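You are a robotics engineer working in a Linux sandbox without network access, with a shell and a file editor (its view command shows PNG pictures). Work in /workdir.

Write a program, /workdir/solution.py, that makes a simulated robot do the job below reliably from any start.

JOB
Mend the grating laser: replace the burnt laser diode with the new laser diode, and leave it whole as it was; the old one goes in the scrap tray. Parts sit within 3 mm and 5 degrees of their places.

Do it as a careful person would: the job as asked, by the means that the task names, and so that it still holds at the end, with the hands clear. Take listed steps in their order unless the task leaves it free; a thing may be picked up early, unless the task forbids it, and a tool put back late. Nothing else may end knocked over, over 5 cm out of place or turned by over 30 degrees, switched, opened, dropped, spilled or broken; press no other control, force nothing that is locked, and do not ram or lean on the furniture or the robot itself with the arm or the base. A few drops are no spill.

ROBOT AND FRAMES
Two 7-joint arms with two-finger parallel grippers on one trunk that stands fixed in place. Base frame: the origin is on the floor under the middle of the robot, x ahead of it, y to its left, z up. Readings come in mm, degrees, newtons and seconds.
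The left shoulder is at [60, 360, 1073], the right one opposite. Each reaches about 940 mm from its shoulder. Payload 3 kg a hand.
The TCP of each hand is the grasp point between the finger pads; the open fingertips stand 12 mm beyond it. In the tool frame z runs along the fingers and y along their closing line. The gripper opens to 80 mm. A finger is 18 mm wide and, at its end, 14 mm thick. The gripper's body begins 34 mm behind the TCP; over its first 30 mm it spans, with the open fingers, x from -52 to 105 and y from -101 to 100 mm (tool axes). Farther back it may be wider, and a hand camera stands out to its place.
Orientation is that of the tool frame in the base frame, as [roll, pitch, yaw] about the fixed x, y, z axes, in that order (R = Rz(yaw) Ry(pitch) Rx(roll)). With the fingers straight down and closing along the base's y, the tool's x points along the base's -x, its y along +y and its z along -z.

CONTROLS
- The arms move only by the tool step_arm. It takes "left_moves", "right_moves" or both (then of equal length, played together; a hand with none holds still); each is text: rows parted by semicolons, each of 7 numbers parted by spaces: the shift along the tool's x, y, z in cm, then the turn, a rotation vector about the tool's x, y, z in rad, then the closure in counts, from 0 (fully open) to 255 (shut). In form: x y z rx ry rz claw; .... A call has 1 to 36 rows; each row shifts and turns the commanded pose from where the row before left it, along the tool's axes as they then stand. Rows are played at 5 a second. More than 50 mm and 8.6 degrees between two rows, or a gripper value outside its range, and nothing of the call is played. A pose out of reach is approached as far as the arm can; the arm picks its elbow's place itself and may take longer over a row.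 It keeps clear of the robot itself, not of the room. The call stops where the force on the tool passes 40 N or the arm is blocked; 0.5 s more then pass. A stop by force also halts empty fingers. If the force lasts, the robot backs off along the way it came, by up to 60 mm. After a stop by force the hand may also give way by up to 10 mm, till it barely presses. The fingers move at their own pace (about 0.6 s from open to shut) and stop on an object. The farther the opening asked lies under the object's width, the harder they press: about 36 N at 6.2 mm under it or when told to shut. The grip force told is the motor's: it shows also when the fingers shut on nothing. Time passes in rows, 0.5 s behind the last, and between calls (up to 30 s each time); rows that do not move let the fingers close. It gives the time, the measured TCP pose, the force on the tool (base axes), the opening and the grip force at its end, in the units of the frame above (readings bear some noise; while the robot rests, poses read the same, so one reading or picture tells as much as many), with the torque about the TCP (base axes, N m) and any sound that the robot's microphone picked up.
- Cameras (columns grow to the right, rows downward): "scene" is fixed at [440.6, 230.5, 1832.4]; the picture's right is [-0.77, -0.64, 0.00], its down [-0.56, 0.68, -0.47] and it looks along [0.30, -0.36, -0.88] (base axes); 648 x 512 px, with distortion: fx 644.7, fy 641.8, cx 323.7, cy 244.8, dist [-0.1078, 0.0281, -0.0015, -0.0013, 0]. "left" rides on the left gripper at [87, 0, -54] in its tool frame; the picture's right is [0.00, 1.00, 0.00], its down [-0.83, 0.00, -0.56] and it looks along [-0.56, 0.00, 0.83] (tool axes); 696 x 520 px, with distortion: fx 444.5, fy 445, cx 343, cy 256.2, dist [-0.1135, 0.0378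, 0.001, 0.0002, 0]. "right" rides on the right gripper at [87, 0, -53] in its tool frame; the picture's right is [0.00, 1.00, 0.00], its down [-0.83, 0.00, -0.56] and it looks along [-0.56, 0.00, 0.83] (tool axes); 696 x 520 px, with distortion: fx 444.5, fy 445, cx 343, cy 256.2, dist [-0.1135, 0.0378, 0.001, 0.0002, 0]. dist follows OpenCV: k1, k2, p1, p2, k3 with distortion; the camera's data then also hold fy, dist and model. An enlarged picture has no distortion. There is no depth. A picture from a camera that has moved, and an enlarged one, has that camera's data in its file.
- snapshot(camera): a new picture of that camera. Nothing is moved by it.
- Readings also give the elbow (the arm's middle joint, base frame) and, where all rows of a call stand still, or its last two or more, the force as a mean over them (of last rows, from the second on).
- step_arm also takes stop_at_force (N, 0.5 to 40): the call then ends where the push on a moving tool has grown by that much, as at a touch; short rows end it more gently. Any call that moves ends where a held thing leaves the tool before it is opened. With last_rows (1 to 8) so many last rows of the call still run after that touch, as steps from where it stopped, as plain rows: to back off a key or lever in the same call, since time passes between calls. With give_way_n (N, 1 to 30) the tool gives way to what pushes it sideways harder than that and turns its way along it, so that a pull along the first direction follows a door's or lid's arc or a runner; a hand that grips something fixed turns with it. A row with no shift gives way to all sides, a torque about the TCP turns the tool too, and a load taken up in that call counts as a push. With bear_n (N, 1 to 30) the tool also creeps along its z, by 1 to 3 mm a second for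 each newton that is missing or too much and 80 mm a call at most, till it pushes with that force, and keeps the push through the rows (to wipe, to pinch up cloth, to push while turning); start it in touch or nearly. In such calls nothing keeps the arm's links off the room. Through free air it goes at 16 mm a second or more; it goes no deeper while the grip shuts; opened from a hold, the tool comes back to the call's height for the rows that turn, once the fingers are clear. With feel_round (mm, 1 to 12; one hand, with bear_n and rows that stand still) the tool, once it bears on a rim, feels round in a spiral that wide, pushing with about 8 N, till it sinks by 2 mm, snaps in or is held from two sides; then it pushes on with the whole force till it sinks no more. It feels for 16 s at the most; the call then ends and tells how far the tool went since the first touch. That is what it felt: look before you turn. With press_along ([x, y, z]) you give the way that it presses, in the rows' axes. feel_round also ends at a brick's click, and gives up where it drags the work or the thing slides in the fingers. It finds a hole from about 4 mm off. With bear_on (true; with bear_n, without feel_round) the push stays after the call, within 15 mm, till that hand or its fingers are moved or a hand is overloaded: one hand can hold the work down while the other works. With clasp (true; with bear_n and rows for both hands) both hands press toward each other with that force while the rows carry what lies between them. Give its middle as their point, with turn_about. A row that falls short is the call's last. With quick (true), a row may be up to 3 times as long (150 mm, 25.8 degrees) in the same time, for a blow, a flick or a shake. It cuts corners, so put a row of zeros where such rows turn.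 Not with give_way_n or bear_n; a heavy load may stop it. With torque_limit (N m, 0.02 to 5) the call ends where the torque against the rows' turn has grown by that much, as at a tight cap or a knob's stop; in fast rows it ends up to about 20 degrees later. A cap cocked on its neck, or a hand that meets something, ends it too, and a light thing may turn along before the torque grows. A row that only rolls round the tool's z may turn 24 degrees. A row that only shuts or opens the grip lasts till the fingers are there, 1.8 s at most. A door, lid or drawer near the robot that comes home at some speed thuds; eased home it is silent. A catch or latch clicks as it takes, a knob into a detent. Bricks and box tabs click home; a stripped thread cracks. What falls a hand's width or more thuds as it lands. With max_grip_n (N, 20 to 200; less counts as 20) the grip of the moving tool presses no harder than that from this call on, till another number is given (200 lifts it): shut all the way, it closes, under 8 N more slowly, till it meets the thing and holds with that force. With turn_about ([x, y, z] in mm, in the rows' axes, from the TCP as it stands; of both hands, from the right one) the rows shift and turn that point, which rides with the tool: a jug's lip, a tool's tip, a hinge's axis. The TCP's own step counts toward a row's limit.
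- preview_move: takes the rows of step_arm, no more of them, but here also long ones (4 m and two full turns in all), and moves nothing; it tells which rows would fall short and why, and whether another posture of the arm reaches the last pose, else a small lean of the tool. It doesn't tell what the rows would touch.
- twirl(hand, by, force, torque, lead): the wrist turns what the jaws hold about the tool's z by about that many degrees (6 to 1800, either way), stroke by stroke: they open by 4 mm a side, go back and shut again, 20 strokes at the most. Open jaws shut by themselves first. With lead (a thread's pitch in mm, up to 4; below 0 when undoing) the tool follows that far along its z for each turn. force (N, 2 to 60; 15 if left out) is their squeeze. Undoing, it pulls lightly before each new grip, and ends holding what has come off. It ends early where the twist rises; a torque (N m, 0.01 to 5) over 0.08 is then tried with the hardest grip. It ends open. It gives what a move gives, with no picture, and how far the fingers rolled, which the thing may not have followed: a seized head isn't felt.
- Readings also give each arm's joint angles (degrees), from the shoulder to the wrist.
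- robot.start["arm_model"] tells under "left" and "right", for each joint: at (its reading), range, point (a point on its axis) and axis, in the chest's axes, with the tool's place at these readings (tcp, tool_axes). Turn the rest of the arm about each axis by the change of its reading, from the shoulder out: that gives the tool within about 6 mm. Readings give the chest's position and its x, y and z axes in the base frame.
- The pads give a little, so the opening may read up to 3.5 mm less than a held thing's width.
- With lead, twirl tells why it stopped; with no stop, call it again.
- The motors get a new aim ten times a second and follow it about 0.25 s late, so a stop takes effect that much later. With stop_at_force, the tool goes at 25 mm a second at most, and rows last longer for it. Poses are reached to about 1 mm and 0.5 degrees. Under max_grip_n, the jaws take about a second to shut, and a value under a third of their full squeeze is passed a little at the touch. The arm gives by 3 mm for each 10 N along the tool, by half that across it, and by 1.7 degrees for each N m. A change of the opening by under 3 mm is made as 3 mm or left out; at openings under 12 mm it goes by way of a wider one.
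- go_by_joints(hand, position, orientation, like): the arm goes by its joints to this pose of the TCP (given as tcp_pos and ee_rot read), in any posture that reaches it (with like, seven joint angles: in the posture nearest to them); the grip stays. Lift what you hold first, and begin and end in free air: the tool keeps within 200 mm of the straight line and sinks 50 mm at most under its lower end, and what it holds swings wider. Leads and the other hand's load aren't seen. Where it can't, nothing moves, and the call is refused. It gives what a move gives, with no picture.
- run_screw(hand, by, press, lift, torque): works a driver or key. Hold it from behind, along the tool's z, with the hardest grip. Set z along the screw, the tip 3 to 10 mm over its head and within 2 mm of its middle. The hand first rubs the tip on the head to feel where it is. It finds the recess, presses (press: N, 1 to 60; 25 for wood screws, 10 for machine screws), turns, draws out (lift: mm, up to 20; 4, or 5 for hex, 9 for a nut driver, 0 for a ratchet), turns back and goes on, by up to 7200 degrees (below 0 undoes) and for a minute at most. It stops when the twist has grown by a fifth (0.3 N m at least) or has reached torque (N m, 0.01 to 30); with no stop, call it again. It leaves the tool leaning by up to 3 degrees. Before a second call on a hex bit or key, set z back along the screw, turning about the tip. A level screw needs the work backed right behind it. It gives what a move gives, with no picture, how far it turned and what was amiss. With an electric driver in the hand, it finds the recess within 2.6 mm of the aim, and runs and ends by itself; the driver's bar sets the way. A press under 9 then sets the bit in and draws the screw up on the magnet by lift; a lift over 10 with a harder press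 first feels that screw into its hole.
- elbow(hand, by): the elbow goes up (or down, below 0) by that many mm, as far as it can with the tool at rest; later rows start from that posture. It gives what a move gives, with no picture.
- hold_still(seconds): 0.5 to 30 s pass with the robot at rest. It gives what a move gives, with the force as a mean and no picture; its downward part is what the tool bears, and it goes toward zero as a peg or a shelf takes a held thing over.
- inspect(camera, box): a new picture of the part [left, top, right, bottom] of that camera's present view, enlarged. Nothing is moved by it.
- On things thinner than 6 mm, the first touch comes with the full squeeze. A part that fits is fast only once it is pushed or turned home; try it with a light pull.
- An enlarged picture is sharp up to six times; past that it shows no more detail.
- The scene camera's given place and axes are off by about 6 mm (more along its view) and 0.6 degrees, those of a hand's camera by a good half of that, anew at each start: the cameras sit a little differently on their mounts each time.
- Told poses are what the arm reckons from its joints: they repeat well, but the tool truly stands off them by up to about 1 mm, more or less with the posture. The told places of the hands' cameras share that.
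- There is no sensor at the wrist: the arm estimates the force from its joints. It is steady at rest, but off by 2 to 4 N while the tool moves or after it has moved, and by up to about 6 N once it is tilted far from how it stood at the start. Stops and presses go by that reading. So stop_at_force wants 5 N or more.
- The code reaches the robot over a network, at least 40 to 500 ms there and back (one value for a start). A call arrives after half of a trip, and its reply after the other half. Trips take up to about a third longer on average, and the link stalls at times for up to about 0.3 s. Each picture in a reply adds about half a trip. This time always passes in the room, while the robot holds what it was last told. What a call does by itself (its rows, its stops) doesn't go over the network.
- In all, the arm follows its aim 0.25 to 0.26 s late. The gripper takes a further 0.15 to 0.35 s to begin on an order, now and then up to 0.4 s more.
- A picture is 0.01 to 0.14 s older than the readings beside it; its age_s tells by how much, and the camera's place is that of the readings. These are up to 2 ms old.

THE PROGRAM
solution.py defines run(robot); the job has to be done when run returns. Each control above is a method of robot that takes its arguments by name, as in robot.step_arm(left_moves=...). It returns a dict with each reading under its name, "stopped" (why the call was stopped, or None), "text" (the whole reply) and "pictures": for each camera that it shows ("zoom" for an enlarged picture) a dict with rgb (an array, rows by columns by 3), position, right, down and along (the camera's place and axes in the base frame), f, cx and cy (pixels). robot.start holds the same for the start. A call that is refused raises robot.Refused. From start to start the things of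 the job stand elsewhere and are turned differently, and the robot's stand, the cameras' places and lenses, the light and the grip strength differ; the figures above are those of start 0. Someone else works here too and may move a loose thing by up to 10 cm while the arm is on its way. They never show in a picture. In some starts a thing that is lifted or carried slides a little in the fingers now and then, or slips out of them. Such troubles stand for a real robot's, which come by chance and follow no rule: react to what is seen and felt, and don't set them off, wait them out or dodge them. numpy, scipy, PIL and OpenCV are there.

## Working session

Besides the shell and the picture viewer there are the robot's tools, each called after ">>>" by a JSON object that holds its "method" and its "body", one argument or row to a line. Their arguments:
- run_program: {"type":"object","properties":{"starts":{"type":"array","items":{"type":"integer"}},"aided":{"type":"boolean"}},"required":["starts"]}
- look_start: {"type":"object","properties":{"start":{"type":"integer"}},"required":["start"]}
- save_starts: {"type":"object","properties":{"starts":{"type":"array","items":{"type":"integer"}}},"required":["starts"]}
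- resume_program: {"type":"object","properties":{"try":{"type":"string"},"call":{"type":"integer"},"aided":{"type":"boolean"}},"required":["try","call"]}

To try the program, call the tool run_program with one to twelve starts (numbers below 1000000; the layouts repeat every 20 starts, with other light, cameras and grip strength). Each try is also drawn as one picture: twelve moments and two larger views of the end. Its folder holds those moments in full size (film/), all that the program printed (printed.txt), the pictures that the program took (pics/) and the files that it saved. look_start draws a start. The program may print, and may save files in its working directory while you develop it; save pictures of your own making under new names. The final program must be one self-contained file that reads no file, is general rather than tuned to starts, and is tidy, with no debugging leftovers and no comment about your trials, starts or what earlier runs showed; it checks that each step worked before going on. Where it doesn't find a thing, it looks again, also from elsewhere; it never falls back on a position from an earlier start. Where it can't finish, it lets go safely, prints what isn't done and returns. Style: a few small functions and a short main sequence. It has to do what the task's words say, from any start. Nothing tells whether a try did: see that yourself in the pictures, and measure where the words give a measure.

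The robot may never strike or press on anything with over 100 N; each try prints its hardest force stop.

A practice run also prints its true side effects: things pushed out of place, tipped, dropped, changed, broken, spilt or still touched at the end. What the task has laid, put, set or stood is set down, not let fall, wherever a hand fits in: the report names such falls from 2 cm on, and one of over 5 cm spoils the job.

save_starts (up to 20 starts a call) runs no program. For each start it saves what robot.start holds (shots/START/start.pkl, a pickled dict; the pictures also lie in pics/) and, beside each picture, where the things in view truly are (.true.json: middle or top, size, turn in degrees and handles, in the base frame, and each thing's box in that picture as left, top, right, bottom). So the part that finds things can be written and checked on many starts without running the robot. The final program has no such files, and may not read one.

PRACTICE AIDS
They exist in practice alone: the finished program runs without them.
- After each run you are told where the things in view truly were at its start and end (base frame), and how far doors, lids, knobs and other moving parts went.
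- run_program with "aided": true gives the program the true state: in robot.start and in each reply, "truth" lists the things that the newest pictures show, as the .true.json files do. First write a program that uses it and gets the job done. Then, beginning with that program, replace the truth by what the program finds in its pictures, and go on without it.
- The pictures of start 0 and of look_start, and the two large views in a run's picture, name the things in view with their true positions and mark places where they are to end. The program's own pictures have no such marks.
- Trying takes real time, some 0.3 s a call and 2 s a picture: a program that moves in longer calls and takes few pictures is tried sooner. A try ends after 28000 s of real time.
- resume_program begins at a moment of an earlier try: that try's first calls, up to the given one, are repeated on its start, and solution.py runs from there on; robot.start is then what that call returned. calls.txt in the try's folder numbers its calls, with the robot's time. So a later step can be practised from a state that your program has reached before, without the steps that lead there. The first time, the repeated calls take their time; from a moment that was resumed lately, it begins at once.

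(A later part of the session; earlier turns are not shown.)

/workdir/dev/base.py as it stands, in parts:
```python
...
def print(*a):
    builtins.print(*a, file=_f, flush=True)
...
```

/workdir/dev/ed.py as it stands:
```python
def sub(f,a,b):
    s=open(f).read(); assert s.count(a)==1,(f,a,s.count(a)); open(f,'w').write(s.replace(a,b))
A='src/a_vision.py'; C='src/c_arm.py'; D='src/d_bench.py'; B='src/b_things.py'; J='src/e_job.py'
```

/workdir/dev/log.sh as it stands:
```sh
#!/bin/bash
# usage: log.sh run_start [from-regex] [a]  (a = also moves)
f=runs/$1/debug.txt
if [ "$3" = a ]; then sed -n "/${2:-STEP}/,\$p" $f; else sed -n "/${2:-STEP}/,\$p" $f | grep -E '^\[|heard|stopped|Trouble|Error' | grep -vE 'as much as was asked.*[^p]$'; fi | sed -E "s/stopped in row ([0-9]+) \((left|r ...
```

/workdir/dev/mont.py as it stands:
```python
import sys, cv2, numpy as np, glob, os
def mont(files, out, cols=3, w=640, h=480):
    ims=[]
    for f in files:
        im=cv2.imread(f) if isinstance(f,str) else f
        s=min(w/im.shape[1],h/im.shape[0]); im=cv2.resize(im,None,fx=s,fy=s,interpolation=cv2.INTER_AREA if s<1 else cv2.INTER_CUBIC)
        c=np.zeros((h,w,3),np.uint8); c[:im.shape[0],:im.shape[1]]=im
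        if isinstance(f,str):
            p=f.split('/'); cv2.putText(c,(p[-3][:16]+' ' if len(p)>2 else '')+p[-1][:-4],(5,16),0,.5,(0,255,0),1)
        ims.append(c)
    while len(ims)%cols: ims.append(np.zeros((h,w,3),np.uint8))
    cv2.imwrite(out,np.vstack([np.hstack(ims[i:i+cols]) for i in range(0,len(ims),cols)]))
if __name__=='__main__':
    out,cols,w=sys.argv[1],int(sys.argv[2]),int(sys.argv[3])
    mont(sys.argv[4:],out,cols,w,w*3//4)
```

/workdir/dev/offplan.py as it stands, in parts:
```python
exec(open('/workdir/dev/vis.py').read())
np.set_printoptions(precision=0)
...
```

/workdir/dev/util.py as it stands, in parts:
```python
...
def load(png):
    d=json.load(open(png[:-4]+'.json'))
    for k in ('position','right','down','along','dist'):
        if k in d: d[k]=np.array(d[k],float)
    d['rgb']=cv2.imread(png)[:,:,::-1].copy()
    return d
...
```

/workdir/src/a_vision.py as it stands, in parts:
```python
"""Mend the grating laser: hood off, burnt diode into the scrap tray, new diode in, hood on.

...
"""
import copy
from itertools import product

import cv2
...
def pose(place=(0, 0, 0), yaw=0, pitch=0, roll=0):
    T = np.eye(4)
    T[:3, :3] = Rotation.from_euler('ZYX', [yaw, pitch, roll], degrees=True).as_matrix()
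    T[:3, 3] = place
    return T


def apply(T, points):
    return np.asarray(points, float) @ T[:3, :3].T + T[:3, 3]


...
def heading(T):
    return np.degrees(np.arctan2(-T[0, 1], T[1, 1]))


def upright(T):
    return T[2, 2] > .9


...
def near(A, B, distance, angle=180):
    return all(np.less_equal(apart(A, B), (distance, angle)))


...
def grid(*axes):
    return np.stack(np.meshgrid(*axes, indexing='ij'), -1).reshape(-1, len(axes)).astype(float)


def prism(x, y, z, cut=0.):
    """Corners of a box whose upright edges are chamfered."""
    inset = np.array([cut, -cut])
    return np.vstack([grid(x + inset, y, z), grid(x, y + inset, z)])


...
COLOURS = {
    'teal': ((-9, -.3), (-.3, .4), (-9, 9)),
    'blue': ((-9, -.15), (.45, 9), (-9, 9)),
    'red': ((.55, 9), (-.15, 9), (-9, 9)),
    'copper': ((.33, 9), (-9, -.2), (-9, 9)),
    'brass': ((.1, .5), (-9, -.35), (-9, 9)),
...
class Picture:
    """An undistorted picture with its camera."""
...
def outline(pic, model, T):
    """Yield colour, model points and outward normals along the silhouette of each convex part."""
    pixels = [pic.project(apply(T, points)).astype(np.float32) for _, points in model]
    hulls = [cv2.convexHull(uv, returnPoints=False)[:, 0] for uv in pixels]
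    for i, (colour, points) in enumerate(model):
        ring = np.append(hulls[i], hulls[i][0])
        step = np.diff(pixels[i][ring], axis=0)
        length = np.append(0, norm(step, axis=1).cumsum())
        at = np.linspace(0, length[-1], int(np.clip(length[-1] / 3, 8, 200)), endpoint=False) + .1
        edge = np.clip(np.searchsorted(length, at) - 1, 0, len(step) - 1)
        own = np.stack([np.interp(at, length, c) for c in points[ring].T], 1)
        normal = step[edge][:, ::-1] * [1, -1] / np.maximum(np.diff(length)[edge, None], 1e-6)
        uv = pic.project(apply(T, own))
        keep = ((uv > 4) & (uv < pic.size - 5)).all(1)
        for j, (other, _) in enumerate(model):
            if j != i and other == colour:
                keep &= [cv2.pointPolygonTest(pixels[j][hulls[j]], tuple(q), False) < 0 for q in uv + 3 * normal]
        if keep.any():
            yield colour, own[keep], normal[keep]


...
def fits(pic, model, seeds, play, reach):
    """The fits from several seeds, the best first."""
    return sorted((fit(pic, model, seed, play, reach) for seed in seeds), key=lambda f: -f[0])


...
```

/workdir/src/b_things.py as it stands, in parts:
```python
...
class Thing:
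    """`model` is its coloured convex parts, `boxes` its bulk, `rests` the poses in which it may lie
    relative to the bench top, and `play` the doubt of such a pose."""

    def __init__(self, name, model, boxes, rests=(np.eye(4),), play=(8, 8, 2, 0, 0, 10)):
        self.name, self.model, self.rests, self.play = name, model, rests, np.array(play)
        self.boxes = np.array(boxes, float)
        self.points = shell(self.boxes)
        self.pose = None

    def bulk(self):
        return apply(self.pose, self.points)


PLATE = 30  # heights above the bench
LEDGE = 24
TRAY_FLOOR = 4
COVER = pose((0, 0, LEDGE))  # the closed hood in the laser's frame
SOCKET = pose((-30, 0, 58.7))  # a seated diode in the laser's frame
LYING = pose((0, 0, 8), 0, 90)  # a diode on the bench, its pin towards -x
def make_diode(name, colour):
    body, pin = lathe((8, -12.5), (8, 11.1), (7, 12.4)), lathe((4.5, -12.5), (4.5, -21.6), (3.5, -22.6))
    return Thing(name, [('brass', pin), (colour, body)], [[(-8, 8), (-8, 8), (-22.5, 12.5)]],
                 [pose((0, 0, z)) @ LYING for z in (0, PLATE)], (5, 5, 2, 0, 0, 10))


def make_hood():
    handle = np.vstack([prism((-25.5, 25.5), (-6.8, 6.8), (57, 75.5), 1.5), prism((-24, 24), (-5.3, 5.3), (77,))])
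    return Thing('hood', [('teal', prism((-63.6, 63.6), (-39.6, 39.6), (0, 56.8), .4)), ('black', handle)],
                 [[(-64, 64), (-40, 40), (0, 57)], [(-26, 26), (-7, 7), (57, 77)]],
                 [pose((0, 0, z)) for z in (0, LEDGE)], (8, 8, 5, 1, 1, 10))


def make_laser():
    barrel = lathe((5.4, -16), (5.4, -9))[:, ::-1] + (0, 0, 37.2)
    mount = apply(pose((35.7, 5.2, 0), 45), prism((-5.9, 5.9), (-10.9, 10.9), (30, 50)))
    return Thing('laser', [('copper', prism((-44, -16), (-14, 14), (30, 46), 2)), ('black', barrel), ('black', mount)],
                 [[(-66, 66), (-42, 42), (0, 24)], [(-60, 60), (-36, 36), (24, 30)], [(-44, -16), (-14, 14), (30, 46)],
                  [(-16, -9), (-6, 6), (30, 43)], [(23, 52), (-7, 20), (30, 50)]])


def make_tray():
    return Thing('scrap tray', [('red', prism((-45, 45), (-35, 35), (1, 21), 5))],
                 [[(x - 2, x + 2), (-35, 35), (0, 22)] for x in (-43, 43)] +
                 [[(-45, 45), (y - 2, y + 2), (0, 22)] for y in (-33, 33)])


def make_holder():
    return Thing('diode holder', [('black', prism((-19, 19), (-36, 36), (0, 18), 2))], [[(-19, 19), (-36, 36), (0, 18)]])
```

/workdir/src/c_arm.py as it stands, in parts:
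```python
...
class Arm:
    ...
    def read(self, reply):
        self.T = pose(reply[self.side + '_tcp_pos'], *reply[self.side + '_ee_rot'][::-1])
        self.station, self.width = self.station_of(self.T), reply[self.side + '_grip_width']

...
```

```bash
cd /workdir; for s in 5 13 17 7 18 14; do echo == $s; grep -hE "\] grip " runs/013_start$s/debug.txt | sed -E 's/  +/ /g; s/\[ /[/g' | cut -c1-150 | head -14; done
```

```text
== 5
[29] grip hood 0.46 [-0.5 -0.6 0.1] yaw -0.1 z [-0.002, 0.003, 1.0] ERR [-0.4 7.9 -2.6] tyaw -79.0 tilt 0 shot013
[33] grip hood 0.40 [0.4 0.3 -0. ] yaw 0.2 z [0.001, -0.008, 1.0] ERR [-0.3 7.5 -2.4] tyaw -78.0 tilt 0 shot014
[70] grip burnt diode 0.83 [0. 0.4 0.3] yaw 0.0 z [-0.013, -0.009, 1.0] ERR [1. 1.7 1.3] tyaw -83.0 tilt 65 shot020
[106] grip new diode 0.64 [-0.4 1.7 -3. ] yaw -0.0 z [0.148, 0.001, 0.989] ERR [6.1 4. 1.2] tyaw 138.0 tilt 90 shot033
== 13
[28] grip hood 0.52 [14.2 0. 0. ] yaw 0.0 z [-0.146, 0.0, 0.989] ERR [0.8 7.9 -4.5] tyaw -90.0 tilt 0 shot008
[32] grip hood 0.54 [4.4 -0. -1. ] yaw -0.0 z [-0.113, -0.001, 0.994] ERR [1.4 7.1 -6.4] tyaw -90.0 tilt 8 shot009
[37] grip hood 0.57 [9. 0.1 4.3] yaw 0.0 z [-0.09, 0.0, 0.996] ERR [1.4 11.8 -3.2] tyaw -90.0 tilt 15 shot010
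[76] grip burnt diode 0.84 [0.3 0.2 1.2] yaw 0.0 z [-0.083, 0.0, 0.997] ERR [-0.7 -0.4 -0.6] tyaw -77.0 tilt 65 shot019
== 17
[23] grip hood 0.56 [-0.4 0.1 0.9] yaw 0.0 z [0.007, 0.004, 1.0] ERR [2.8 -0. -2.9] tyaw -99.0 tilt 0 shot007
[27] grip hood 0.59 [-0.1 0.1 -0.1] yaw -0.0 z [0.001, -0.001, 1.0] ERR [2.6 -0.5 -2.1] tyaw -98.0 tilt 0 shot008
[323] grip burnt diode 0.84 [0.8 -0.2 0.2] yaw 0.0 z [-0.02, -0.004, 1.0] ERR [-0.2 -0.4 0.1] tyaw 99.0 tilt 89 shot181
[359] grip new diode 0.97 [-0.7 0.4 0.8] yaw 0.0 z [-0.001, -0.013, 1.0] ERR [-1.6 0.1 0.4] tyaw 81.0 tilt 90 shot193
== 7
[29] grip hood 0.59 [1.4 1.3 0.8] yaw 0.1 z [0.008, 0.002, 1.0] ERR [2.8 0.1 -3.2] tyaw -86.0 tilt 0 shot013
[33] grip hood 0.58 [-0.1 0.1 0.2] yaw 0.1 z [0.002, -0.003, 1.0] ERR [3.2 0.2 -3.1] tyaw -87.0 tilt 0 shot014
[140] grip burnt diode 0.85 [1.1 -0.9 0.7] yaw -0.0 z [-0.002, -0.004, 1.0] ERR [-0.8 1. 0.7] tyaw 96.0 tilt 90 shot067
[197] grip new diode 0.85 [-0.9 -0.7 -0.4] yaw 0.0 z [0.014, -0.0, 1.0] ERR [-0.2 1.1 0.1] tyaw -5.0 tilt 91 shot078
[215] grip new diode 0.76 [-1.1 -0.1 -0.2] yaw -0.0 z [0.005, -0.001, 1.0] ERR [-0.6 2.1 -0.6] tyaw -41.0 tilt 0 shot080
[255] grip new diode 0.89 [-1.4 -0.6 1.1] yaw -0.0 z [0.01, 0.005, 1.0] ERR [-0.2 1.1 -1.1] tyaw -40.0 tilt 3 shot097
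[285] grip hood 0.45 [14.4 0.6 -0.1] yaw 0.2 z [-0.133, 0.013, 0.991] ERR [2.6 -4.6 -3.5] tyaw -87.0 tilt 0 shot104
== 18
[25] grip hood 0.50 [0.4 0.1 0.5] yaw -0.3 z [0.007, -0.003, 1.0] ERR [0.2 -1.1 -2.9] tyaw -145.0 tilt 0 shot009
[29] grip hood 0.50 [-0.1 -0.2 0.2] yaw -0.1 z [0.002, 0.001, 1.0] ERR [0.3 -1.2 -2.8] tyaw -144.0 tilt 0 shot010
[266] grip burnt diode 0.72 [-2.3 -1.6 0.5] yaw -0.0 z [-0.004, 0.006, 1.0] ERR [1.5 0.6 2.2] tyaw -113.0 tilt 65 shot131
[296] grip new diode 0.39 [0.5 -1.2 -0.5] yaw 0.0 z [-0.005, 0.003, 1.0] ERR [-1.3 -0.1 0.9] tyaw 26.0 tilt 90 shot139
[314] grip new diode 0.80 [-0.1 0.2 0.8] yaw -0.0 z [0.003, -0.004, 1.0] ERR [-0.9 0.8 -1.3] tyaw 116.0 tilt 2 shot141
[342] grip hood 0.58 [1.8 -0.2 0.2] yaw -0.3 z [0.003, 0.001, 1.0] ERR [-0.2 -1.8 -2.7] tyaw -145.0 tilt 0 shot148
== 14
[25] grip hood 0.80 [0.3 0.6 0.4] yaw 0.3 z [0.0, 0.005, 1.0] ERR [1.9 0.9 -2.1] tyaw -58.0 tilt 0 shot008
[29] grip hood 0.81 [-0.2 -0. 0.2] yaw 0.1 z [-0.0, -0.002, 1.0] ERR [1.9 1.6 -1.3] tyaw -58.0 tilt 0 shot009
[65] grip burnt diode 0.85 [0.5 0.1 0.2] yaw 0.0 z [-0.006, -0.003, 1.0] ERR [0.2 0.1 0.2] tyaw 24.0 tilt 90 shot015
```

```bash
cd /workdir; python3 dev/mont.py /tmp/m.png 3 500 runs/013_start5/shot013.jpg runs/013_start5/shot033.jpg runs/013_start13/shot008.jpg runs/013_start18/shot139.jpg runs/013_start14/shot008.jpg runs/013_start17/shot007.jpg; grep -hE "way hood|look (left|right) hood" runs/013_start{5,13,17,7,18}/debug.txt | sed -E 's/  +/ /g; s/\[ /[/g' | cut -c1-150
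```

```text
[6] look right hood 0.70 0.51 [737.6 -136.4 892.7] yaw -77.5 z [0.003, -0.002, 1.0] ERR [-1.3 0.6 -0.8] tyaw -79.0 tilt 0 shot000
[7] look right hood 0.35 0.35 [761.1 -122.6 870.8] yaw 101.4 z [0.002, 0.002, 1.0] ERR [22.1 14.5 -22.7] tyaw -79.0 tilt 0 shot001
[8] look right hood 0.27 0.21 [995.6 -158.6 869.8] yaw 58.8 z [0.003, 0.0, 1.0] ERR [256.7 -21.6 -23.7] tyaw -79.0 tilt 0 shot002
[8] look right hood NOT SEEN 0.52 shot003
[10] look left hood 0.61 0.58 [738.6 -133.4 893.6] yaw -78.2 z [0.007, -0.009, 1.0] ERR [-0.1 3.2 0.1] tyaw -79.0 tilt 0 shot004
[21] way hood right 12.2 [739.2 -134.1 965.6 101.8 0.6 0.3] 32 16 
[23] look right hood 0.65 0.65 [738.5 -129.5 891.8] yaw -78.4 z [0.003, -0.001, 1.0] ERR [-0.4 7.5 -1.7] tyaw -79.0 tilt 0 shot012
[24] way hood right 12.5 [738.6 -129.5 963.8 101.6 0.1 0.1] 32 14 
[6] look right hood 0.88 0.66 [762. 73.4 892.2] yaw 90.3 z [0.002, -0.002, 1.0] ERR [2.1 2.3 -1.3] tyaw -90.0 tilt 0 shot000
[18] way hood left 9.6 [762.2 73.2 967.1 -89.6 31.9 -0.1] 32 7 
[20] look left hood 0.68 0.68 [761.4 70.3 890.4] yaw 90.2 z [-0.0, 0.0, 1.0] ERR [1.4 -0.7 -3.1] tyaw -90.0 tilt 0 shot007
[23] way hood left 10.7 [761.4 70.3 965.4 -89.8 32. 0. ] 32 5 
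[45] look right hood NOT SEEN 0.45 shot011
[46] look right hood 0.91 0.60 [719.7 -142.8 865. ] yaw -89.5 z [0.005, -0.001, 1.0] ERR [5.9 2.2 -5.5] tyaw -90.0 tilt 0 shot012
[6] look right hood 0.88 0.66 [753.7 -12.6 893.5] yaw -98.7 z [0.001, -0.007, 1.0] ERR [2.7 1.1 -0. ] tyaw -99.0 tilt 0 shot000
[15] way hood right 11.3 [753.7 -13.1 967.4 81.3 15.4 0.1] 32 7 
[17] look right hood 0.90 0.90 [753.3 -14.1 890.7] yaw -98.7 z [0.001, 0.002, 1.0] ERR [2.4 -0.1 -2.8] tyaw -99.0 tilt 0 shot006
[18] way hood right 11.7 [753.4 -14. 964.7 81.3 14.9 0.1] 32 4 
[6] look right hood 0.74 0.53 [800.8 -124.6 892.3] yaw -86.3 z [0.001, 0.004, 1.0] ERR [3.9 1.5 -1.2] tyaw -86.0 tilt 0 shot000
[20] way hood right 10.7 [800.9 -124.4 967. 93.7 24.8 0.1] 32 4 
[22] look right hood 0.85 0.85 [800.6 -124.3 890.4] yaw -86.4 z [-0.008, 0.004, 1.0] ERR [3.3 1.9 -3.1] tyaw -86.0 tilt 0 shot012
[24] way hood right 11.6 [800. -123.9 964.4 93.7 14.7 -0.4] 32 4 
[268] look right hood 0.87 0.65 [788.2 -334.9 868.8] yaw -86.3 z [0.003, 0.002, 1.0] ERR [6.3 1.2 -1.7] tyaw -87.0 tilt 0 shot101
[273] way hood right 11.4 [788.4 -334.8 943.5 93.7 24.9 0.2] 32 14 
[275] look right hood 0.76 0.76 [786. -330.8 867.3] yaw -86.4 z [-0.008, -0.003, 1.0] ERR [3.7 5. -3.2] tyaw -87.0 tilt 0 shot103
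[278] way hood right 12.0 [785.4 -331.1 941.9 93.8 25.2 -0.5] 32 14 
[291] look right hood 0.83 0.84 [800.8 -122.7 890.6] yaw -86.6 z [-0.004, 0.003, 1.0] ERR [2.6 3.4 -2.9] tyaw -87.0 tilt 0 shot105
[6] look right hood 0.81 0.61 [798.6 -117.3 893.2] yaw -144.6 z [-0.005, -0.003, 1.0] ERR [4.4 -1.4 -0.3] tyaw -144.0 tilt 0 shot000
[17] way hood right 11.3 [798.2 -117.5 967.2 35.4 15.3 -0.1] 32 8 
[19] look right hood 0.86 0.86 [795.9 -116.8 891.1] yaw -144.7 z [-0.001, 0.002, 1.0] ERR [1.8 -0.7 -2.4] tyaw -144.0 tilt 0 shot008
[20] way hood right 11.6 [795.8 -116.6 965. 35.3 14.9 -0.1] 32 8 
[327] look right hood 0.72 0.55 [771.4 -346.7 867.2] yaw -144.8 z [0.003, -0.002, 1.0] ERR [5.5 -0.8 -3.3] tyaw -145.0 tilt 0 shot145
[331] way hood right 11.9 [771.6 -346.9 941.1 35.1 14.9 0.2] 32 5 
[333] look right hood 0.85 0.85 [767.3 -346.5 867.7] yaw -144.9 z [-0.003, 0.003, 1.0] ERR [1.2 -0.4 -2.8] tyaw -145.0 tilt 0 shot147
[335] way hood right 12.5 [767.1 -346.3 941.6 35.1 15. -0.2] 32 5 
[349] look right hood 0.86 0.86 [795.4 -118.3 891.3] yaw -146.2 z [-0.003, 0.002, 1.0] ERR [1.3 -0.2 -2.2] tyaw -146.0 tilt 0 shot149
```

View /tmp/m.png

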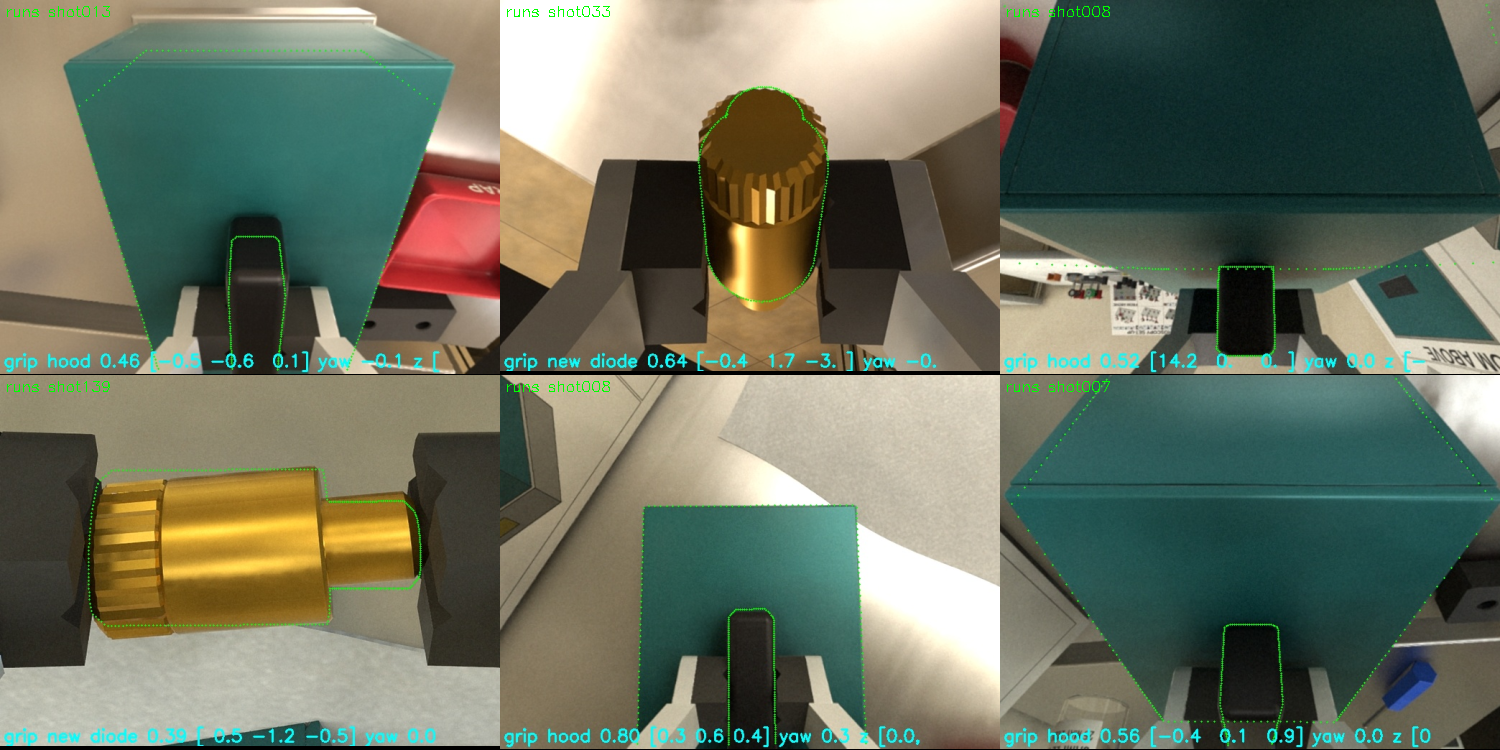

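```bash
cd /workdir; W=170 dev/log.sh 013_start5 "STEP fit_new_diode 0" | head -16; grep -h "new diode" runs/013_start5/debug.txt | head -4 | cut -c1-170; python3 dev/mont.py /tmp/m.png 3 500 runs/013_start5/shot0{00,12,25,26,29,30}.jpg
```

```text
[80] STEP fit_new_diode 0 
[84] look right laser 0.86 0.86 [740. -133.9 866.5] yaw -78.8 ERR [-1. 2.1 -3.5] ty -79.0 s24
[86] look right new diode 0.42 0.63 [669.3 -4.9 878.4] yaw -172.3 z [-0.991, -0.134, 0.0] ERR [4.3 -0.2 0.4] ty 98.0 tilt 90 s25
[86] seated [-110.3 -44.2 -46.8] 
[90] way new diode right 11.8 [669.3 -4.9 883.9 187.7 -0. 0. ] 25 166 
[93] look right new diode 0.54 0.46 [669.7 -6. 878. ] yaw -172.0 z [-0.99, -0.139, 0.0] ERR [4.6 -1.3 0. ] ty 98.0 tilt 90 s26
[94] look right diode holder 0.48 0.42 [623.1 -35. 870.1] yaw 100.1 ERR [5.1 -1. 0.1] ty -80.0 s27
[94] look right diode holder NOT SEEN 0.45 s28
[95] look right diode holder 0.48 0.44 [624.5 -34.7 870.1] yaw 100.1 ERR [6.5 -0.7 0.1] ty -80.0 s29
[96] look right diode holder 0.30 0.28 [573.2 -122.2 867.7] yaw 96.5 ERR [-44.8 -88.2 -2.3] ty -80.0 s30
[97] look right diode holder 0.29 0.23 [632.8 -16.7 868.9] yaw -5.7 ERR [14.8 17.3 -1.1] ty -80.0 s31
[97] look right diode holder NOT SEEN 0.52 s32
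[98] way new diode right 12.0 [669.7 -6. 883.5 188. -0. 0. ] 25 82 
[102] take new diode short 1.4 width 14.9 
[103] carry new diode 12.0 [566.5 99.4 884.4 228. -0. 0. ] 
[106] grip new diode 0.64 [-0.4 1.7 -3. ] yaw -0.0 z [0.148, 0.001, 0.989] ERR [6.1 4. 1.2] ty 138.0 tilt 90 s33
[18] look right new diode 0.40 0.61 [669.   -5.4 878.5] yaw -172.3 z [-0.991, -0.135, 0.0]   ERR [ 4.  -0.7  0.5] tyaw 98.0 tilt 90 shot010
[86] look right new diode 0.42 0.63 [669.3  -4.9 878.4] yaw -172.3 z [-0.991, -0.134, 0.0]   ERR [ 4.3 -0.2  0.4] tyaw 98.0 tilt 90 shot025
[90] way new diode right 11.8 [669.3  -4.9 883.9 187.7  -0.    0. ] 25 166 
[93] look right new diode 0.54 0.46 [669.7  -6.  878. ] yaw -172.0 z [-0.99, -0.139, 0.0]   ERR [ 4.6 -1.3  0. ] tyaw 98.0 tilt 90 shot026
```

View /tmp/m.png

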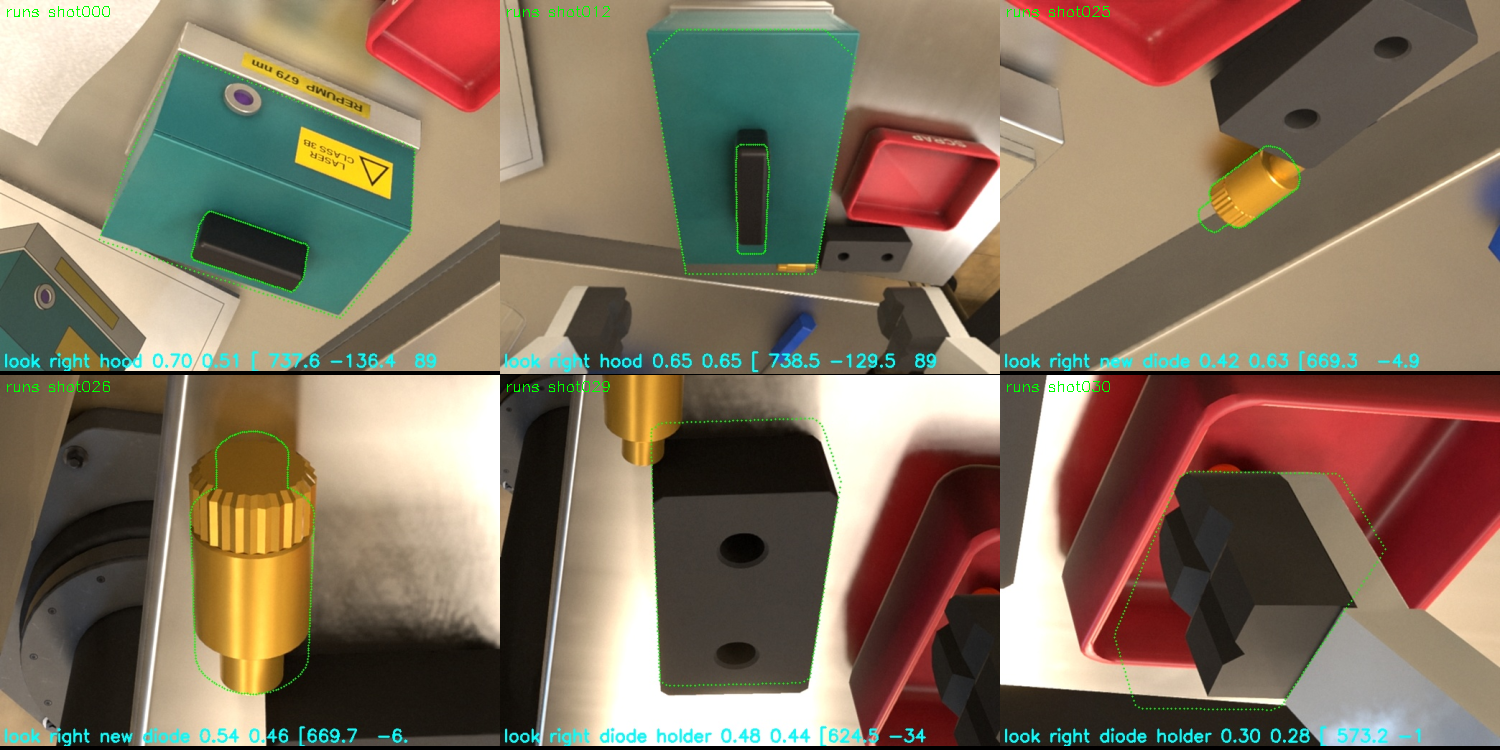

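```bash
cd /workdir; cat > dev/shotset.py <<'E'
exec(open('/workdir/dev/vis.py').read())
np.set_printoptions(precision=1)
MID={'hood': [0, 0, 38.5], 'laser': [0, 0, 25], 'scrap tray': [0, 0, 11], 'diode holder': [0, 0, 9]}
def things(): return {t.name:t for t in (make_hood(),make_laser(),make_tray(),make_holder(),make_diode('burnt diode','black'),make_diode('new diode','brass'))}
def shots(pat='01[1-9]*'):
    for f in sorted(glob.glob(f'/workdir/runs/{pat}/shots.pkl')):
        for i,s in enumerate(pickle.load(open(f,'rb'))):
            s['id']=f.split('/')[-2].replace('start','')+f':{i}'
            yield s
def pic_of(s): return Picture(s['data'],s['white'],s['offset'])
def err(s,T): return apply(T,MID.get(s['name'],[0,0,-5]))-s['truth']['centre']
E
cat > /tmp/t1.py <<'E'
exec(open('/workdir/dev/shotset.py').read())
TH=things(); h=TH['hood']
import cv2
M0=h.model
COLOURS['top']=COLOURS['teal']
top=('top',prism((-63.2,63.2),(-39.2,39.2),(56.9,57),.4))
M1=M0+[top]
n=0
for s in shots():
    if s['name']!='hood' or s['T'] is None or not s['truth'] or norm(err(s,s['T']))>15 or 'grip' in s['note']: continue
    pic=pic_of(s); T=s['T']; out=f"{s['id']:12} d{norm(pic.place-T[:3,3]):.0f} old {err(s,T)}"
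    for M in (M0,M1):
        t=time.time()
        seeds=[pose((x,y,0))@T for x,y in grid((0,-6,6),(0,-6,6))]
        sh,F=fits(pic,M,seeds,h.play,4)[0]
        out+=f' | {sh:.2f} {err(s,F)} {(heading(F)-s["truth"]["yaw"]+90)%180-90:.1f} {time.time()-t:.1f}s'
    print(out)
print(s['truth'])
E
export OMP_NUM_THREADS=1 OPENBLAS_NUM_THREADS=1; python3 /tmp/t1.py; python3 - <<'E'
import json
for x in json.load(open('/workdir/shots/5/pics/000_scene.true.json'))['things']: print({k:x[k] for k in x if k!='box'})
E
```

```text
011_14:0     d555 old [ 0.7  2.2 -0.3] | 0.80 [-1.5  0.5  1.2] -0.5 0.2s | 0.71 [0.  1.6 0.1] -0.4 0.2s
011_14:6     d560 old [-1.8  0.6  1.2] | 0.74 [-1.1  1.4  0.5] 0.8 0.2s | 0.59 [-0.6  1.   0.4] 0.0 0.3s
011_14:7     d239 old [ 2.   1.6 -1.3] | 0.96 [ 2.   1.6 -1.3] -0.1 0.2s | 0.98 [ 2.1  1.7 -0.5] -0.1 0.2s
011_14:27    d497 old [ 5.8  1.3 -5.5] | 0.69 [ 5.7  1.3 -5.4] 0.8 0.2s | 0.59 [ 5.8  1.3 -5.5] 0.8 0.3s
011_18:0     d550 old [ 5.4 -1.1 -1.2] | 0.62 [ 4.2 -1.5 -0.2] -0.6 0.2s | 0.75 [ 3.6 -1.8  0.2] -0.7 0.3s
011_18:8     d567 old [ 5.  -0.5 -0.5] | 0.68 [ 5.6  0.1 -1.2] -0.8 0.2s | 0.78 [ 3.6 -1.8  0.6] -0.6 0.3s
011_18:9     d197 old [ 1.9 -0.5 -2.5] | 0.87 [ 2.1 -0.3 -2.6] -0.7 0.2s | 0.91 [ 1.6 -0.7 -2.1] -0.7 0.2s
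011_5:0      d494 old [-1.6  0.6 -1.6] | 0.76 [-1.1  0.9 -2. ] 0.1 0.2s | 0.67 [-1.3  0.3 -1.8] 0.2 0.2s
011_5:9      d560 old [-2.   0.1 -1.4] | 0.80 [-1.4  0.6 -1.9] -0.1 0.2s | 0.58 [-1.9  0.2 -1.6] -0.1 0.2s
011_5:10     d203 old [ 1.3 -1.2 -1.6] | 0.70 [ 1.3 -1.2 -1.6] 0.6 0.2s | 0.80 [ 1.5 -1.9 -1. ] 0.6 0.2s
013_13:0     d606 old [ 2.1  2.3 -1.3] | 0.67 [ 2.5  2.8 -1.7] 0.5 0.2s | 0.77 [ 2.7  2.9 -2. ] 0.5 0.2s
013_13:7     d175 old [ 1.4 -0.7 -3.1] | 0.68 [ 1.4 -5.4 -3.1] 0.2 0.1s | 0.78 [ 1.4 -0.5 -2.8] 0.2 0.2s
013_13:12    d474 old [ 5.9  2.2 -5.5] | 0.60 [ 6.3  2.4 -6. ] 0.5 0.2s | 0.67 [ 5.1  2.3 -5.4] 0.5 0.2s
013_14:0     d555 old [1.  2.  0.2] | 0.67 [-1.2  0.2  1.8] -0.6 0.2s | 0.65 [ 1.3  2.2 -1.6] -0.0 0.2s
013_14:7     d239 old [ 2.1  1.8 -1.5] | 0.96 [ 2.1  1.8 -1.5] -0.1 0.2s | 0.97 [ 2.1  1.8 -0.8] -0.1 0.2s
013_17:0     d553 old [ 2.7  1.1 -0. ] | 0.65 [2.7 1.1 0. ] 0.4 0.2s | 0.71 [1.3 0.  0.9] 0.3 0.2s
013_17:6     d186 old [ 2.4 -0.1 -2.8] | 0.91 [ 2.4 -0.1 -2.7] 0.3 0.2s | 0.94 [ 2.3 -0.4 -2.4] 0.3 0.2s
013_18:0     d549 old [ 4.4 -1.4 -0.3] | 0.63 [ 3.7 -1.7  0.3] -0.6 0.2s | 0.75 [ 4.  -1.6  0.1] -0.7 0.2s
013_18:8     d199 old [ 1.8 -0.7 -2.4] | 0.87 [ 1.8 -0.7 -2.4] -0.7 0.2s | 0.92 [ 1.6 -0.9 -2. ] -0.7 0.2s
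013_18:145   d490 old [ 5.5 -0.8 -3.3] | 0.55 [ 5.6 -0.8 -3.5] 0.1 0.2s | 0.60 [ 6.1 -1.  -4.2] 0.2 0.2s
013_18:147   d195 old [ 1.2 -0.4 -2.8] | 0.85 [ 1.3 -0.3 -2.8] 0.1 0.2s | 0.90 [ 0.8 -0.7 -2.4] 0.1 0.2s
013_18:149   d183 old [ 1.3 -0.2 -2.2] | 0.87 [ 1.2 -0.3 -2.1] -0.2 0.2s | 0.87 [ 0.  -1.1 -1.6] -0.2 0.2s
013_5:0      d496 old [-1.3  0.6 -0.8] | 0.51 [-0.8  0.9 -1.3] 1.6 0.2s | 0.69 [-0.4  1.  -3.6] 0.6 0.2s
013_5:4      d637 old [-0.1  3.2  0.1] | 0.67 [ 0.4  2.7 -0.5] 0.7 0.2s | 0.64 [ 2.2  0.2 -2.8] 0.4 0.2s
013_5:12     d208 old [-0.4  7.5 -1.7] | 0.70 [ 1.4 -1.3 -1.7] 0.6 0.2s | 0.79 [ 1.5 -1.9 -1.2] 0.6 0.2s
013_7:0      d545 old [ 3.9  1.5 -1.2] | 0.55 [ 4.1  1.7 -1.4] -0.4 0.2s | 0.69 [ 2.8  0.9 -0.6] -0.1 0.2s
013_7:12     d181 old [ 3.3  1.9 -3.1] | 0.84 [ 3.3  1.9 -3.1] -0.4 0.1s | 0.88 [ 3.3  1.3 -2.6] -0.4 0.2s
013_7:101    d496 old [ 6.3  1.2 -1.7] | 0.69 [ 6.   1.2 -1.4] 0.7 0.2s | 0.67 [ 4.   1.  -1.2] 0.7 0.2s
013_7:103    d185 old [ 3.7  5.  -3.2] | 0.76 [ 3.7  5.  -3.2] 0.6 0.1s | 0.82 [ 3.9  1.4 -2.9] 0.6 0.2s
013_7:105    d159 old [ 2.6  3.4 -2.9] | 0.83 [ 2.6  3.3 -2.9] 0.4 0.2s | 0.87 [ 2.6  3.2 -2.8] 0.5 0.2s
{'name': 'laser hood', 'centre': [798.0, -126.0, 932.0], 'size': [127.0, 82.0, 77.0], 'yaw': -87.0, 'tilt': 0, 'foot_top_z': [894.0, 971.0]}
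{'name': 'grating laser', 'centre': [741.0, -136.0, 895.0], 'size': [132.0, 84.0, 50.0], 'yaw': -79.0, 'tilt': 0, 'foot_top_z': [870.0, 920.0]}
{'name': 'laser hood', 'centre': [739.0, -137.0, 932.0], 'size': [127.0, 82.0, 77.0], 'yaw': -79.0, 'tilt': 0, 'foot_top_z': [894.0, 971.0]}
{'name': 'new laser diode', 'centre': [670.0, -4.0, 878.0], 'size': [16.0, 16.0, 35.0], 'yaw': 98.0, 'tilt': 90, 'foot_top_z': [867.0, 889.0]}
{'name': 'ecdl scrap', 'top': [611.0, -111.0, 874.0], 'size': [84.0, 64.0], 'yaw': 2.0}
{'name': 'ball driver', 'centre': [647.0, 163.0, 881.0], 'size': [170.0, 22.0, 22.0], 'yaw': 80.0, 'tilt': 11, 'foot_top_z': [868.0, 894.0]}
{'name': 'white lint-free cloth', 'centre': [732.0, -348.0, 871.0], 'corners': [[844.0, -225.0, 871.0], [605.0, -237.0, 871.0], [615.0, -479.0, 874.0], [854.0, -467.0, 871.0]], 'top_z': 874.0, 'own_corners': [[615.0, -479.0, 874.0], [854.0, -467.0, 871.0], [844.0, -225.0, 871.0], [605.0, -237.0, 871.0]], 'lies_open': 1.0}
{'name': 'diode holder', 'centre': [618.0, -34.0, 879.0], 'size': [38.0, 72.0, 18.0], 'yaw': -80.0, 'tilt': 0, 'foot_top_z': [870.0, 888.0]}
{'name': 'scrap tray', 'centre': [611.0, -111.0, 881.0], 'size': [90.0, 70.0, 22.0], 'yaw': 2.0, 'tilt': 0, 'foot_top_z': [870.0, 892.0]}
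{'name': 'cap', 'centre': [970.0, 150.0, 999.0], 'size': [47.0, 47.0, 26.0], 'yaw': 0.0, 'tilt': 0, 'foot_top_z': [986.0, 1012.0]}
{'name': 'lab bottle', 'centre': [970.0, 150.0, 938.0], 'size': [70.0, 70.0, 136.0], 'yaw': 0.0, 'tilt': 0, 'foot_top_z': [870.0, 1006.0]}
{'name': 'top tool cabinet drawer', 'centre': [732.0, -290.0, 744.0], 'handles': [[500.0, -290.0, 761.0]], 'moves': 'slides', 'axis': [-1.0, 0.0, 0.0], 'now': 0.0, 'shut_open': [0.0, 445.0]}
{'name': 'laser leaflet', 'centre': [973.0, -279.0, 1003.0], 'size': [420.0, 193.0, 265.0], 'yaw': -92.0, 'tilt': 0, 'foot_top_z': [870.0, 1135.0]}
```

```bash
cd /workdir; cat > /tmp/t2.py <<'E'
exec(open('/workdir/dev/shotset.py').read())
TH=things(); h=TH['hood']
COLOURS['top']=COLOURS['teal']
S=[(s,pic_of(s)) for s in shots() if s['name']=='hood' and s['T'] is not None and s['truth'] and norm(err(s,s['T']))<15 and 'grip' not in s['note']]
for L,W,H,ins in [(63.6,39.6,56.8,.4),(63.3,39.3,56.8,.4),(63,39,56.8,.4),(63.3,39.3,56.5,.4),(63,39,56.2,.4),(63.3,39.3,56.5,0),(63.3,39.3,56.5,.8),(62.7,38.7,56.5,.4)]:
    M=[('teal',prism((-L,L),(-W,W),(0,H),.4)),h.model[1],('top',prism((-L+ins,L-ins),(-W+ins,W-ins),(H+.1,H+.2),.4))]
    R=[]
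    for s,pic in S:
        sh,F=fits(pic,M,[pose((x,y,0))@s['T'] for x,y in ((0,0),(0,-6),(0,6),(6,0),(-6,0))],h.play,4)[0]
        R.append([norm(pic.place-F[:3,3])<300,sh,*err(s,F)])
    R=np.array(R); n=R[:,0]>0
    print(L,W,H,ins,'near',np.round(R[n,1].mean(),3),R[n,2:].mean(0),R[n,2:].std(0),'far',np.round(R[~n,1].mean(),3),R[~n,2:].mean(0),R[~n,2:].std(0))
E
export OMP_NUM_THREADS=1 OPENBLAS_NUM_THREADS=1; python3 /tmp/t2.py
```

```text
63.6 39.6 56.8 0.4 near 0.88 [ 1.9  0.1 -1.9] [1.  1.5 0.8] far 0.677 [ 2.2  0.5 -1.6] [2.4 1.3 2. ]
63.3 39.3 56.8 0.4 near 0.88 [ 1.8 -0.3 -1.2] [1.2 1.6 1. ] far 0.665 [ 0.9  0.  -0.5] [2.5 1.6 1.9]
63 39 56.8 0.4 near 0.88 [ 1.6 -0.6 -0.5] [1.4 1.7 1.1] far 0.638 [-0.2 -0.4  0.6] [2.5 1.9 1.6]
63.3 39.3 56.5 0.4 near 0.887 [ 1.8 -0.3 -0.9] [1.1 1.5 1. ] far 0.677 [ 1.   0.  -0.2] [2.8 1.6 1.8]
63 39 56.2 0.4 near 0.899 [ 1.6 -0.6  0.1] [1.4 1.6 1.1] far 0.682 [-0.4 -0.8  1.2] [2.5 1.7 1.8]
63.3 39.3 56.5 0 near 0.884 [ 1.8 -0.1 -1.4] [1.  1.4 0.8] far 0.689 [ 1.3  0.3 -0.6] [2.5 1.3 1.8]
63.3 39.3 56.5 0.8 near 0.727 [ 1.8 -0.4 -0.8] [1.2 1.6 0.8] far 0.633 [ 0.9 -0.1 -0.1] [2.8 1.5 1.7]
62.7 38.7 56.5 0.4 near 0.883 [ 1.5 -0.9  0.5] [1.6 1.9 1.2] far 0.644 [-1.3 -1.   1.8] [2.7 2.4 1.6]
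```

```bash
cd /workdir; cp -r src /tmp/src_013; python3 - <<'E'
import pickle,glob
for f in sorted(glob.glob('runs/*/log.pkl'))[-1:]:
    L=pickle.load(open(f,'rb')); print(f, [k for k in L[0][1]])
E
grep -h -o "heard.*" runs/*/debug.txt | sort | uniq -c | cut -c1-150; grep -h "heard" runs/00*/debug.txt | head -3 | cut -c1-400
```

```text
runs/009_start4/log.pkl ['stopped', 'text', 'taken', 'truth', 'pictures']
      8 heard: pop
      3 heard: snap
      1 heard: thud
```

```bash
cd /workdir; python3 - <<'E'
exec(open('dev/ed.py').read())
# ---- vision
sub(A,"import copy\n","import copy\nimport re\n")
sub(A,'''    """Yield colour, model points and outward normals along the silhouette of each convex part."""''',
'''    """Yield colour, model points and outward normals along the silhouette of each convex part.
    It is left out where it runs into a part of the same colour, unless it is that of a flat top."""''')
sub(A,"            if j != i and other == colour:","            if j != i and other == colour and np.ptp(points[:, 2]):")
# ---- things
sub(B,'''    relative to the bench top, and `play` the doubt of such a pose."""

    def __init__(self, name, model, boxes, rests=(np.eye(4),), play=(8, 8, 2, 0, 0, 10)):
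        self.name, self.model, self.rests, self.play = name, model, rests, np.array(play)
''','''    relative to the bench top, `play` the doubt of such a pose, and `proof` the share of its outline
    that has to be seen where it is not expected."""

    def __init__(self, name, model, boxes, rests=(np.eye(4),), play=(8, 8, 2, 0, 0, 10), proof=.5):
        self.name, self.model, self.rests, self.play, self.proof = name, model, rests, np.array(play), proof
''')
sub(B,'''        return apply(self.pose, self.points)
''','''        return apply(self.pose, self.points)

    @staticmethod
    def variants(T):
        """Poses for which T may have been mistaken: a little aside and, if on its side, end for end."""
        flips = [] if upright(T) else [T @ pose((0, 0, z), roll=180) for z in (0, -10)]
        return [pose(shift) @ S for S in (T, *flips) for shift in grid((0, -6, 6), (0, -6, 6), [0])]
''')
sub(B,"for z in (0, PLATE)], (5, 5, 2, 0, 0, 10))","for z in (0, PLATE)], (5, 5, 2, 0, 0, 10), .58)")
sub(B,"""    return Thing('hood', [('teal', prism((-63.6, 63.6), (-39.6, 39.6), (0, 56.8), .4)), ('black', handle)],
""","""    body, top = prism((-63.2, 63.2), (-39.2, 39.2), (0, 56.3), .4), prism((-63, 63), (-39, 39), (56.4,), .4)
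    return Thing('hood', [('teal', body), ('teal', top), ('black', handle)],
""")
sub(B,"""    return Thing('diode holder', [('black', prism((-19, 19), (-36, 36), (0, 18), 2))], [[(-19, 19), (-36, 36), (0, 18)]])
""","""    return Thing('diode holder', [('black', prism((-19, 19), (-36, 36), z, 2)) for z in ((0, 18), (18,))],
                 [[(-19, 19), (-36, 36), (0, 18)]])
""")
E
cat > /tmp/t3.py <<'E'
exec(open('/workdir/dev/shotset.py').read())
TH=things()
R={}
for s in shots():
    if s['T'] is None or not s['truth'] or 'grip' in s['note']: continue
    th=TH[s['name']]; e0=err(s,s['T']); true=norm(e0)<13
    if not true and np.random.rand()<.5: continue
    pic=pic_of(s); T=s['T']
    old=float(s['note'].split("'")[7].split()[1])
    res=fits(pic,th.model,th.variants(T),th.play,3); sh,F=res[0]
    flip=not near(F,T,99,90)
    R.setdefault((s['name'],true),[]).append((s['id'],norm(pic.place-T[:3,3]),old,sh,e0,err(s,F),flip))
for k,v in sorted(R.items()):
    sh=np.array([x[3] for x in v]); print(k,len(v),'share',np.round(np.percentile(sh,[0,10,50,90,100]),2).tolist(),'old',np.round(np.percentile([x[2] for x in v],[0,10,50,90,100]),2).tolist())
    for x in v:
        if (k[1] and (norm(x[4]-x[5])>3 or x[6] or x[3]<.5)) or (not k[1] and x[3]>.5): print('   ',x[0],f'd{x[1]:.0f} {x[2]:.2f}->{x[3]:.2f}',x[4],x[5],'FLIP' if x[6] else '')
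E
export OMP_NUM_THREADS=1 OPENBLAS_NUM_THREADS=1; time python3 /tmp/t3.py
```

```text
('burnt diode', np.False_) 72 share [0.19, 0.21, 0.25, 0.45, 0.48] old [0.15, 0.19, 0.24, 0.4, 0.43]
('burnt diode', np.True_) 87 share [0.45, 0.64, 0.71, 0.72, 0.79] old [0.31, 0.63, 0.71, 0.72, 0.79]
    013_7:43 d109 0.34->0.45 [ 2.5  2.1 -1.1] [-2.9 11.1  0.5] 
('diode holder', np.False_) 5 share [0.2, 0.2, 0.22, 0.24, 0.25] old [0.2, 0.23, 0.35, 0.4, 0.41]
('diode holder', np.True_) 15 share [0.19, 0.57, 0.9, 0.97, 0.99] old [0.17, 0.43, 0.84, 0.98, 1.0]
    011_18:5 d456 0.17->0.19 [-1.7 -3.5 -1.6] [-0.7  2.5 -1.6] 
    013_5:27 d189 0.42->0.57 [ 5.1 -1.   0.1] [ 1.8 -1.5  0.2] 
    013_5:29 d188 0.44->0.57 [ 6.5 -0.7  0.1] [ 1.9 -1.5  0.2] 
('hood', np.True_) 30 share [0.61, 0.64, 0.75, 0.93, 1.0] old [0.51, 0.58, 0.68, 0.86, 0.96]
    011_14:0 d555 0.72->0.72 [ 0.7  2.2 -0.3] [-2.1 -0.   1.9] 
    011_14:27 d497 0.68->0.62 [ 5.8  1.3 -5.5] [ 2.8  1.3 -2.7] 
    011_18:0 d550 0.60->0.74 [ 5.4 -1.1 -1.2] [ 1.8 -2.7  2.2] 
    011_18:8 d567 0.68->0.75 [ 5.  -0.5 -0.5] [ 2.7 -2.4  1.8] 
    013_13:0 d606 0.66->0.78 [ 2.1  2.3 -1.3] [-0.3 -0.4  1. ] 
    013_17:0 d553 0.66->0.73 [ 2.7  1.1 -0. ] [ 0.7 -0.5  2. ] 
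    013_18:0 d549 0.61->0.75 [ 4.4 -1.4 -0.3] [ 2.  -2.6  2. ] 
    013_5:12 d208 0.65->0.80 [-0.4  7.5 -1.7] [ 1.6 -2.3  0.2] 
    013_7:0 d545 0.53->0.68 [ 3.9  1.5 -1.2] [1.2 0.2 1.1] 
    013_7:103 d185 0.76->0.83 [ 3.7  5.  -3.2] [ 4.   0.4 -1.7] 
('laser', np.True_) 51 share [0.39, 0.66, 0.79, 0.87, 0.9] old [0.39, 0.65, 0.79, 0.87, 0.9]
    013_7:82 d155 0.39->0.39 [-0.8  1.3 -1.2] [-0.8  1.2 -1.3] 
('new diode', np.False_) 4 share [0.32, 0.32, 0.41, 0.54, 0.55] old [0.3, 0.31, 0.38, 0.49, 0.52]
    011_5:6 d725 0.52->0.55 [ 291.4 -107.7   27.9] [ 289.7 -109.7   28.4] FLIP
('new diode', np.True_) 39 share [0.46, 0.67, 0.95, 1.0, 1.0] old [0.46, 0.6, 0.95, 1.0, 1.0]
    013_5:10 d612 0.61->0.71 [ 4.  -0.7  0.5] [-4.5 -1.3  0. ] FLIP
    013_5:25 d613 0.63->0.71 [ 4.3 -0.2  0.4] [-4.2 -0.8 -0.2] FLIP
    013_5:26 d147 0.46->0.89 [ 4.6 -1.3  0. ] [ 1.7 -1.8  0.2] FLIP
    013_7:96 d114 0.46->0.46 [ 0.3  2.  -1.8] [ 0.3  1.9 -1.7] 
('scrap tray', np.True_) 42 share [0.54, 0.61, 0.82, 0.94, 0.95] old [0.53, 0.57, 0.8, 0.93, 0.95]
real	1m59.715s
user	1m58.113s
sys	0m0.991s
```

```bash
cd /workdir; diff -rq src /tmp/src_013; grep -hE "shot0(43|96|82)" runs/013_start7/debug.txt | cut -c1-200; python3 dev/mont.py /tmp/m.png 3 500 runs/013_start7/shot043.jpg runs/013_start7/shot096.jpg runs/013_start7/shot082.jpg runs/011_start5/shot006.jpg runs/011_start18/shot005.jpg runs/013_start18/shot081.jpg
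```

```text
Files src/a_vision.py and /tmp/src_013/a_vision.py differ
Files src/b_things.py and /tmp/src_013/b_things.py differ
[87] look left burnt diode 0.27 0.34 [799.5 -93.9 927.9] yaw -89.1 z [0.0, 0.0, 1.0]   ERR [ 2.5  2.1 -1.1] tyaw -86.0 tilt 0 shot043
[225] look left laser 0.48 0.39 [ 798.2 -124.7  868.8] yaw -86.8 z [0.0, 0.0, 1.0]   ERR [-0.8  1.3 -1.2] tyaw -87.0 tilt 0 shot082
[246] look right new diode 0.61 0.46 [797.3 -93.  930.2] yaw -72.2 z [0.0, 0.0, 1.0]   ERR [ 0.3  2.  -1.8] tyaw -39.0 tilt 4 shot096
```

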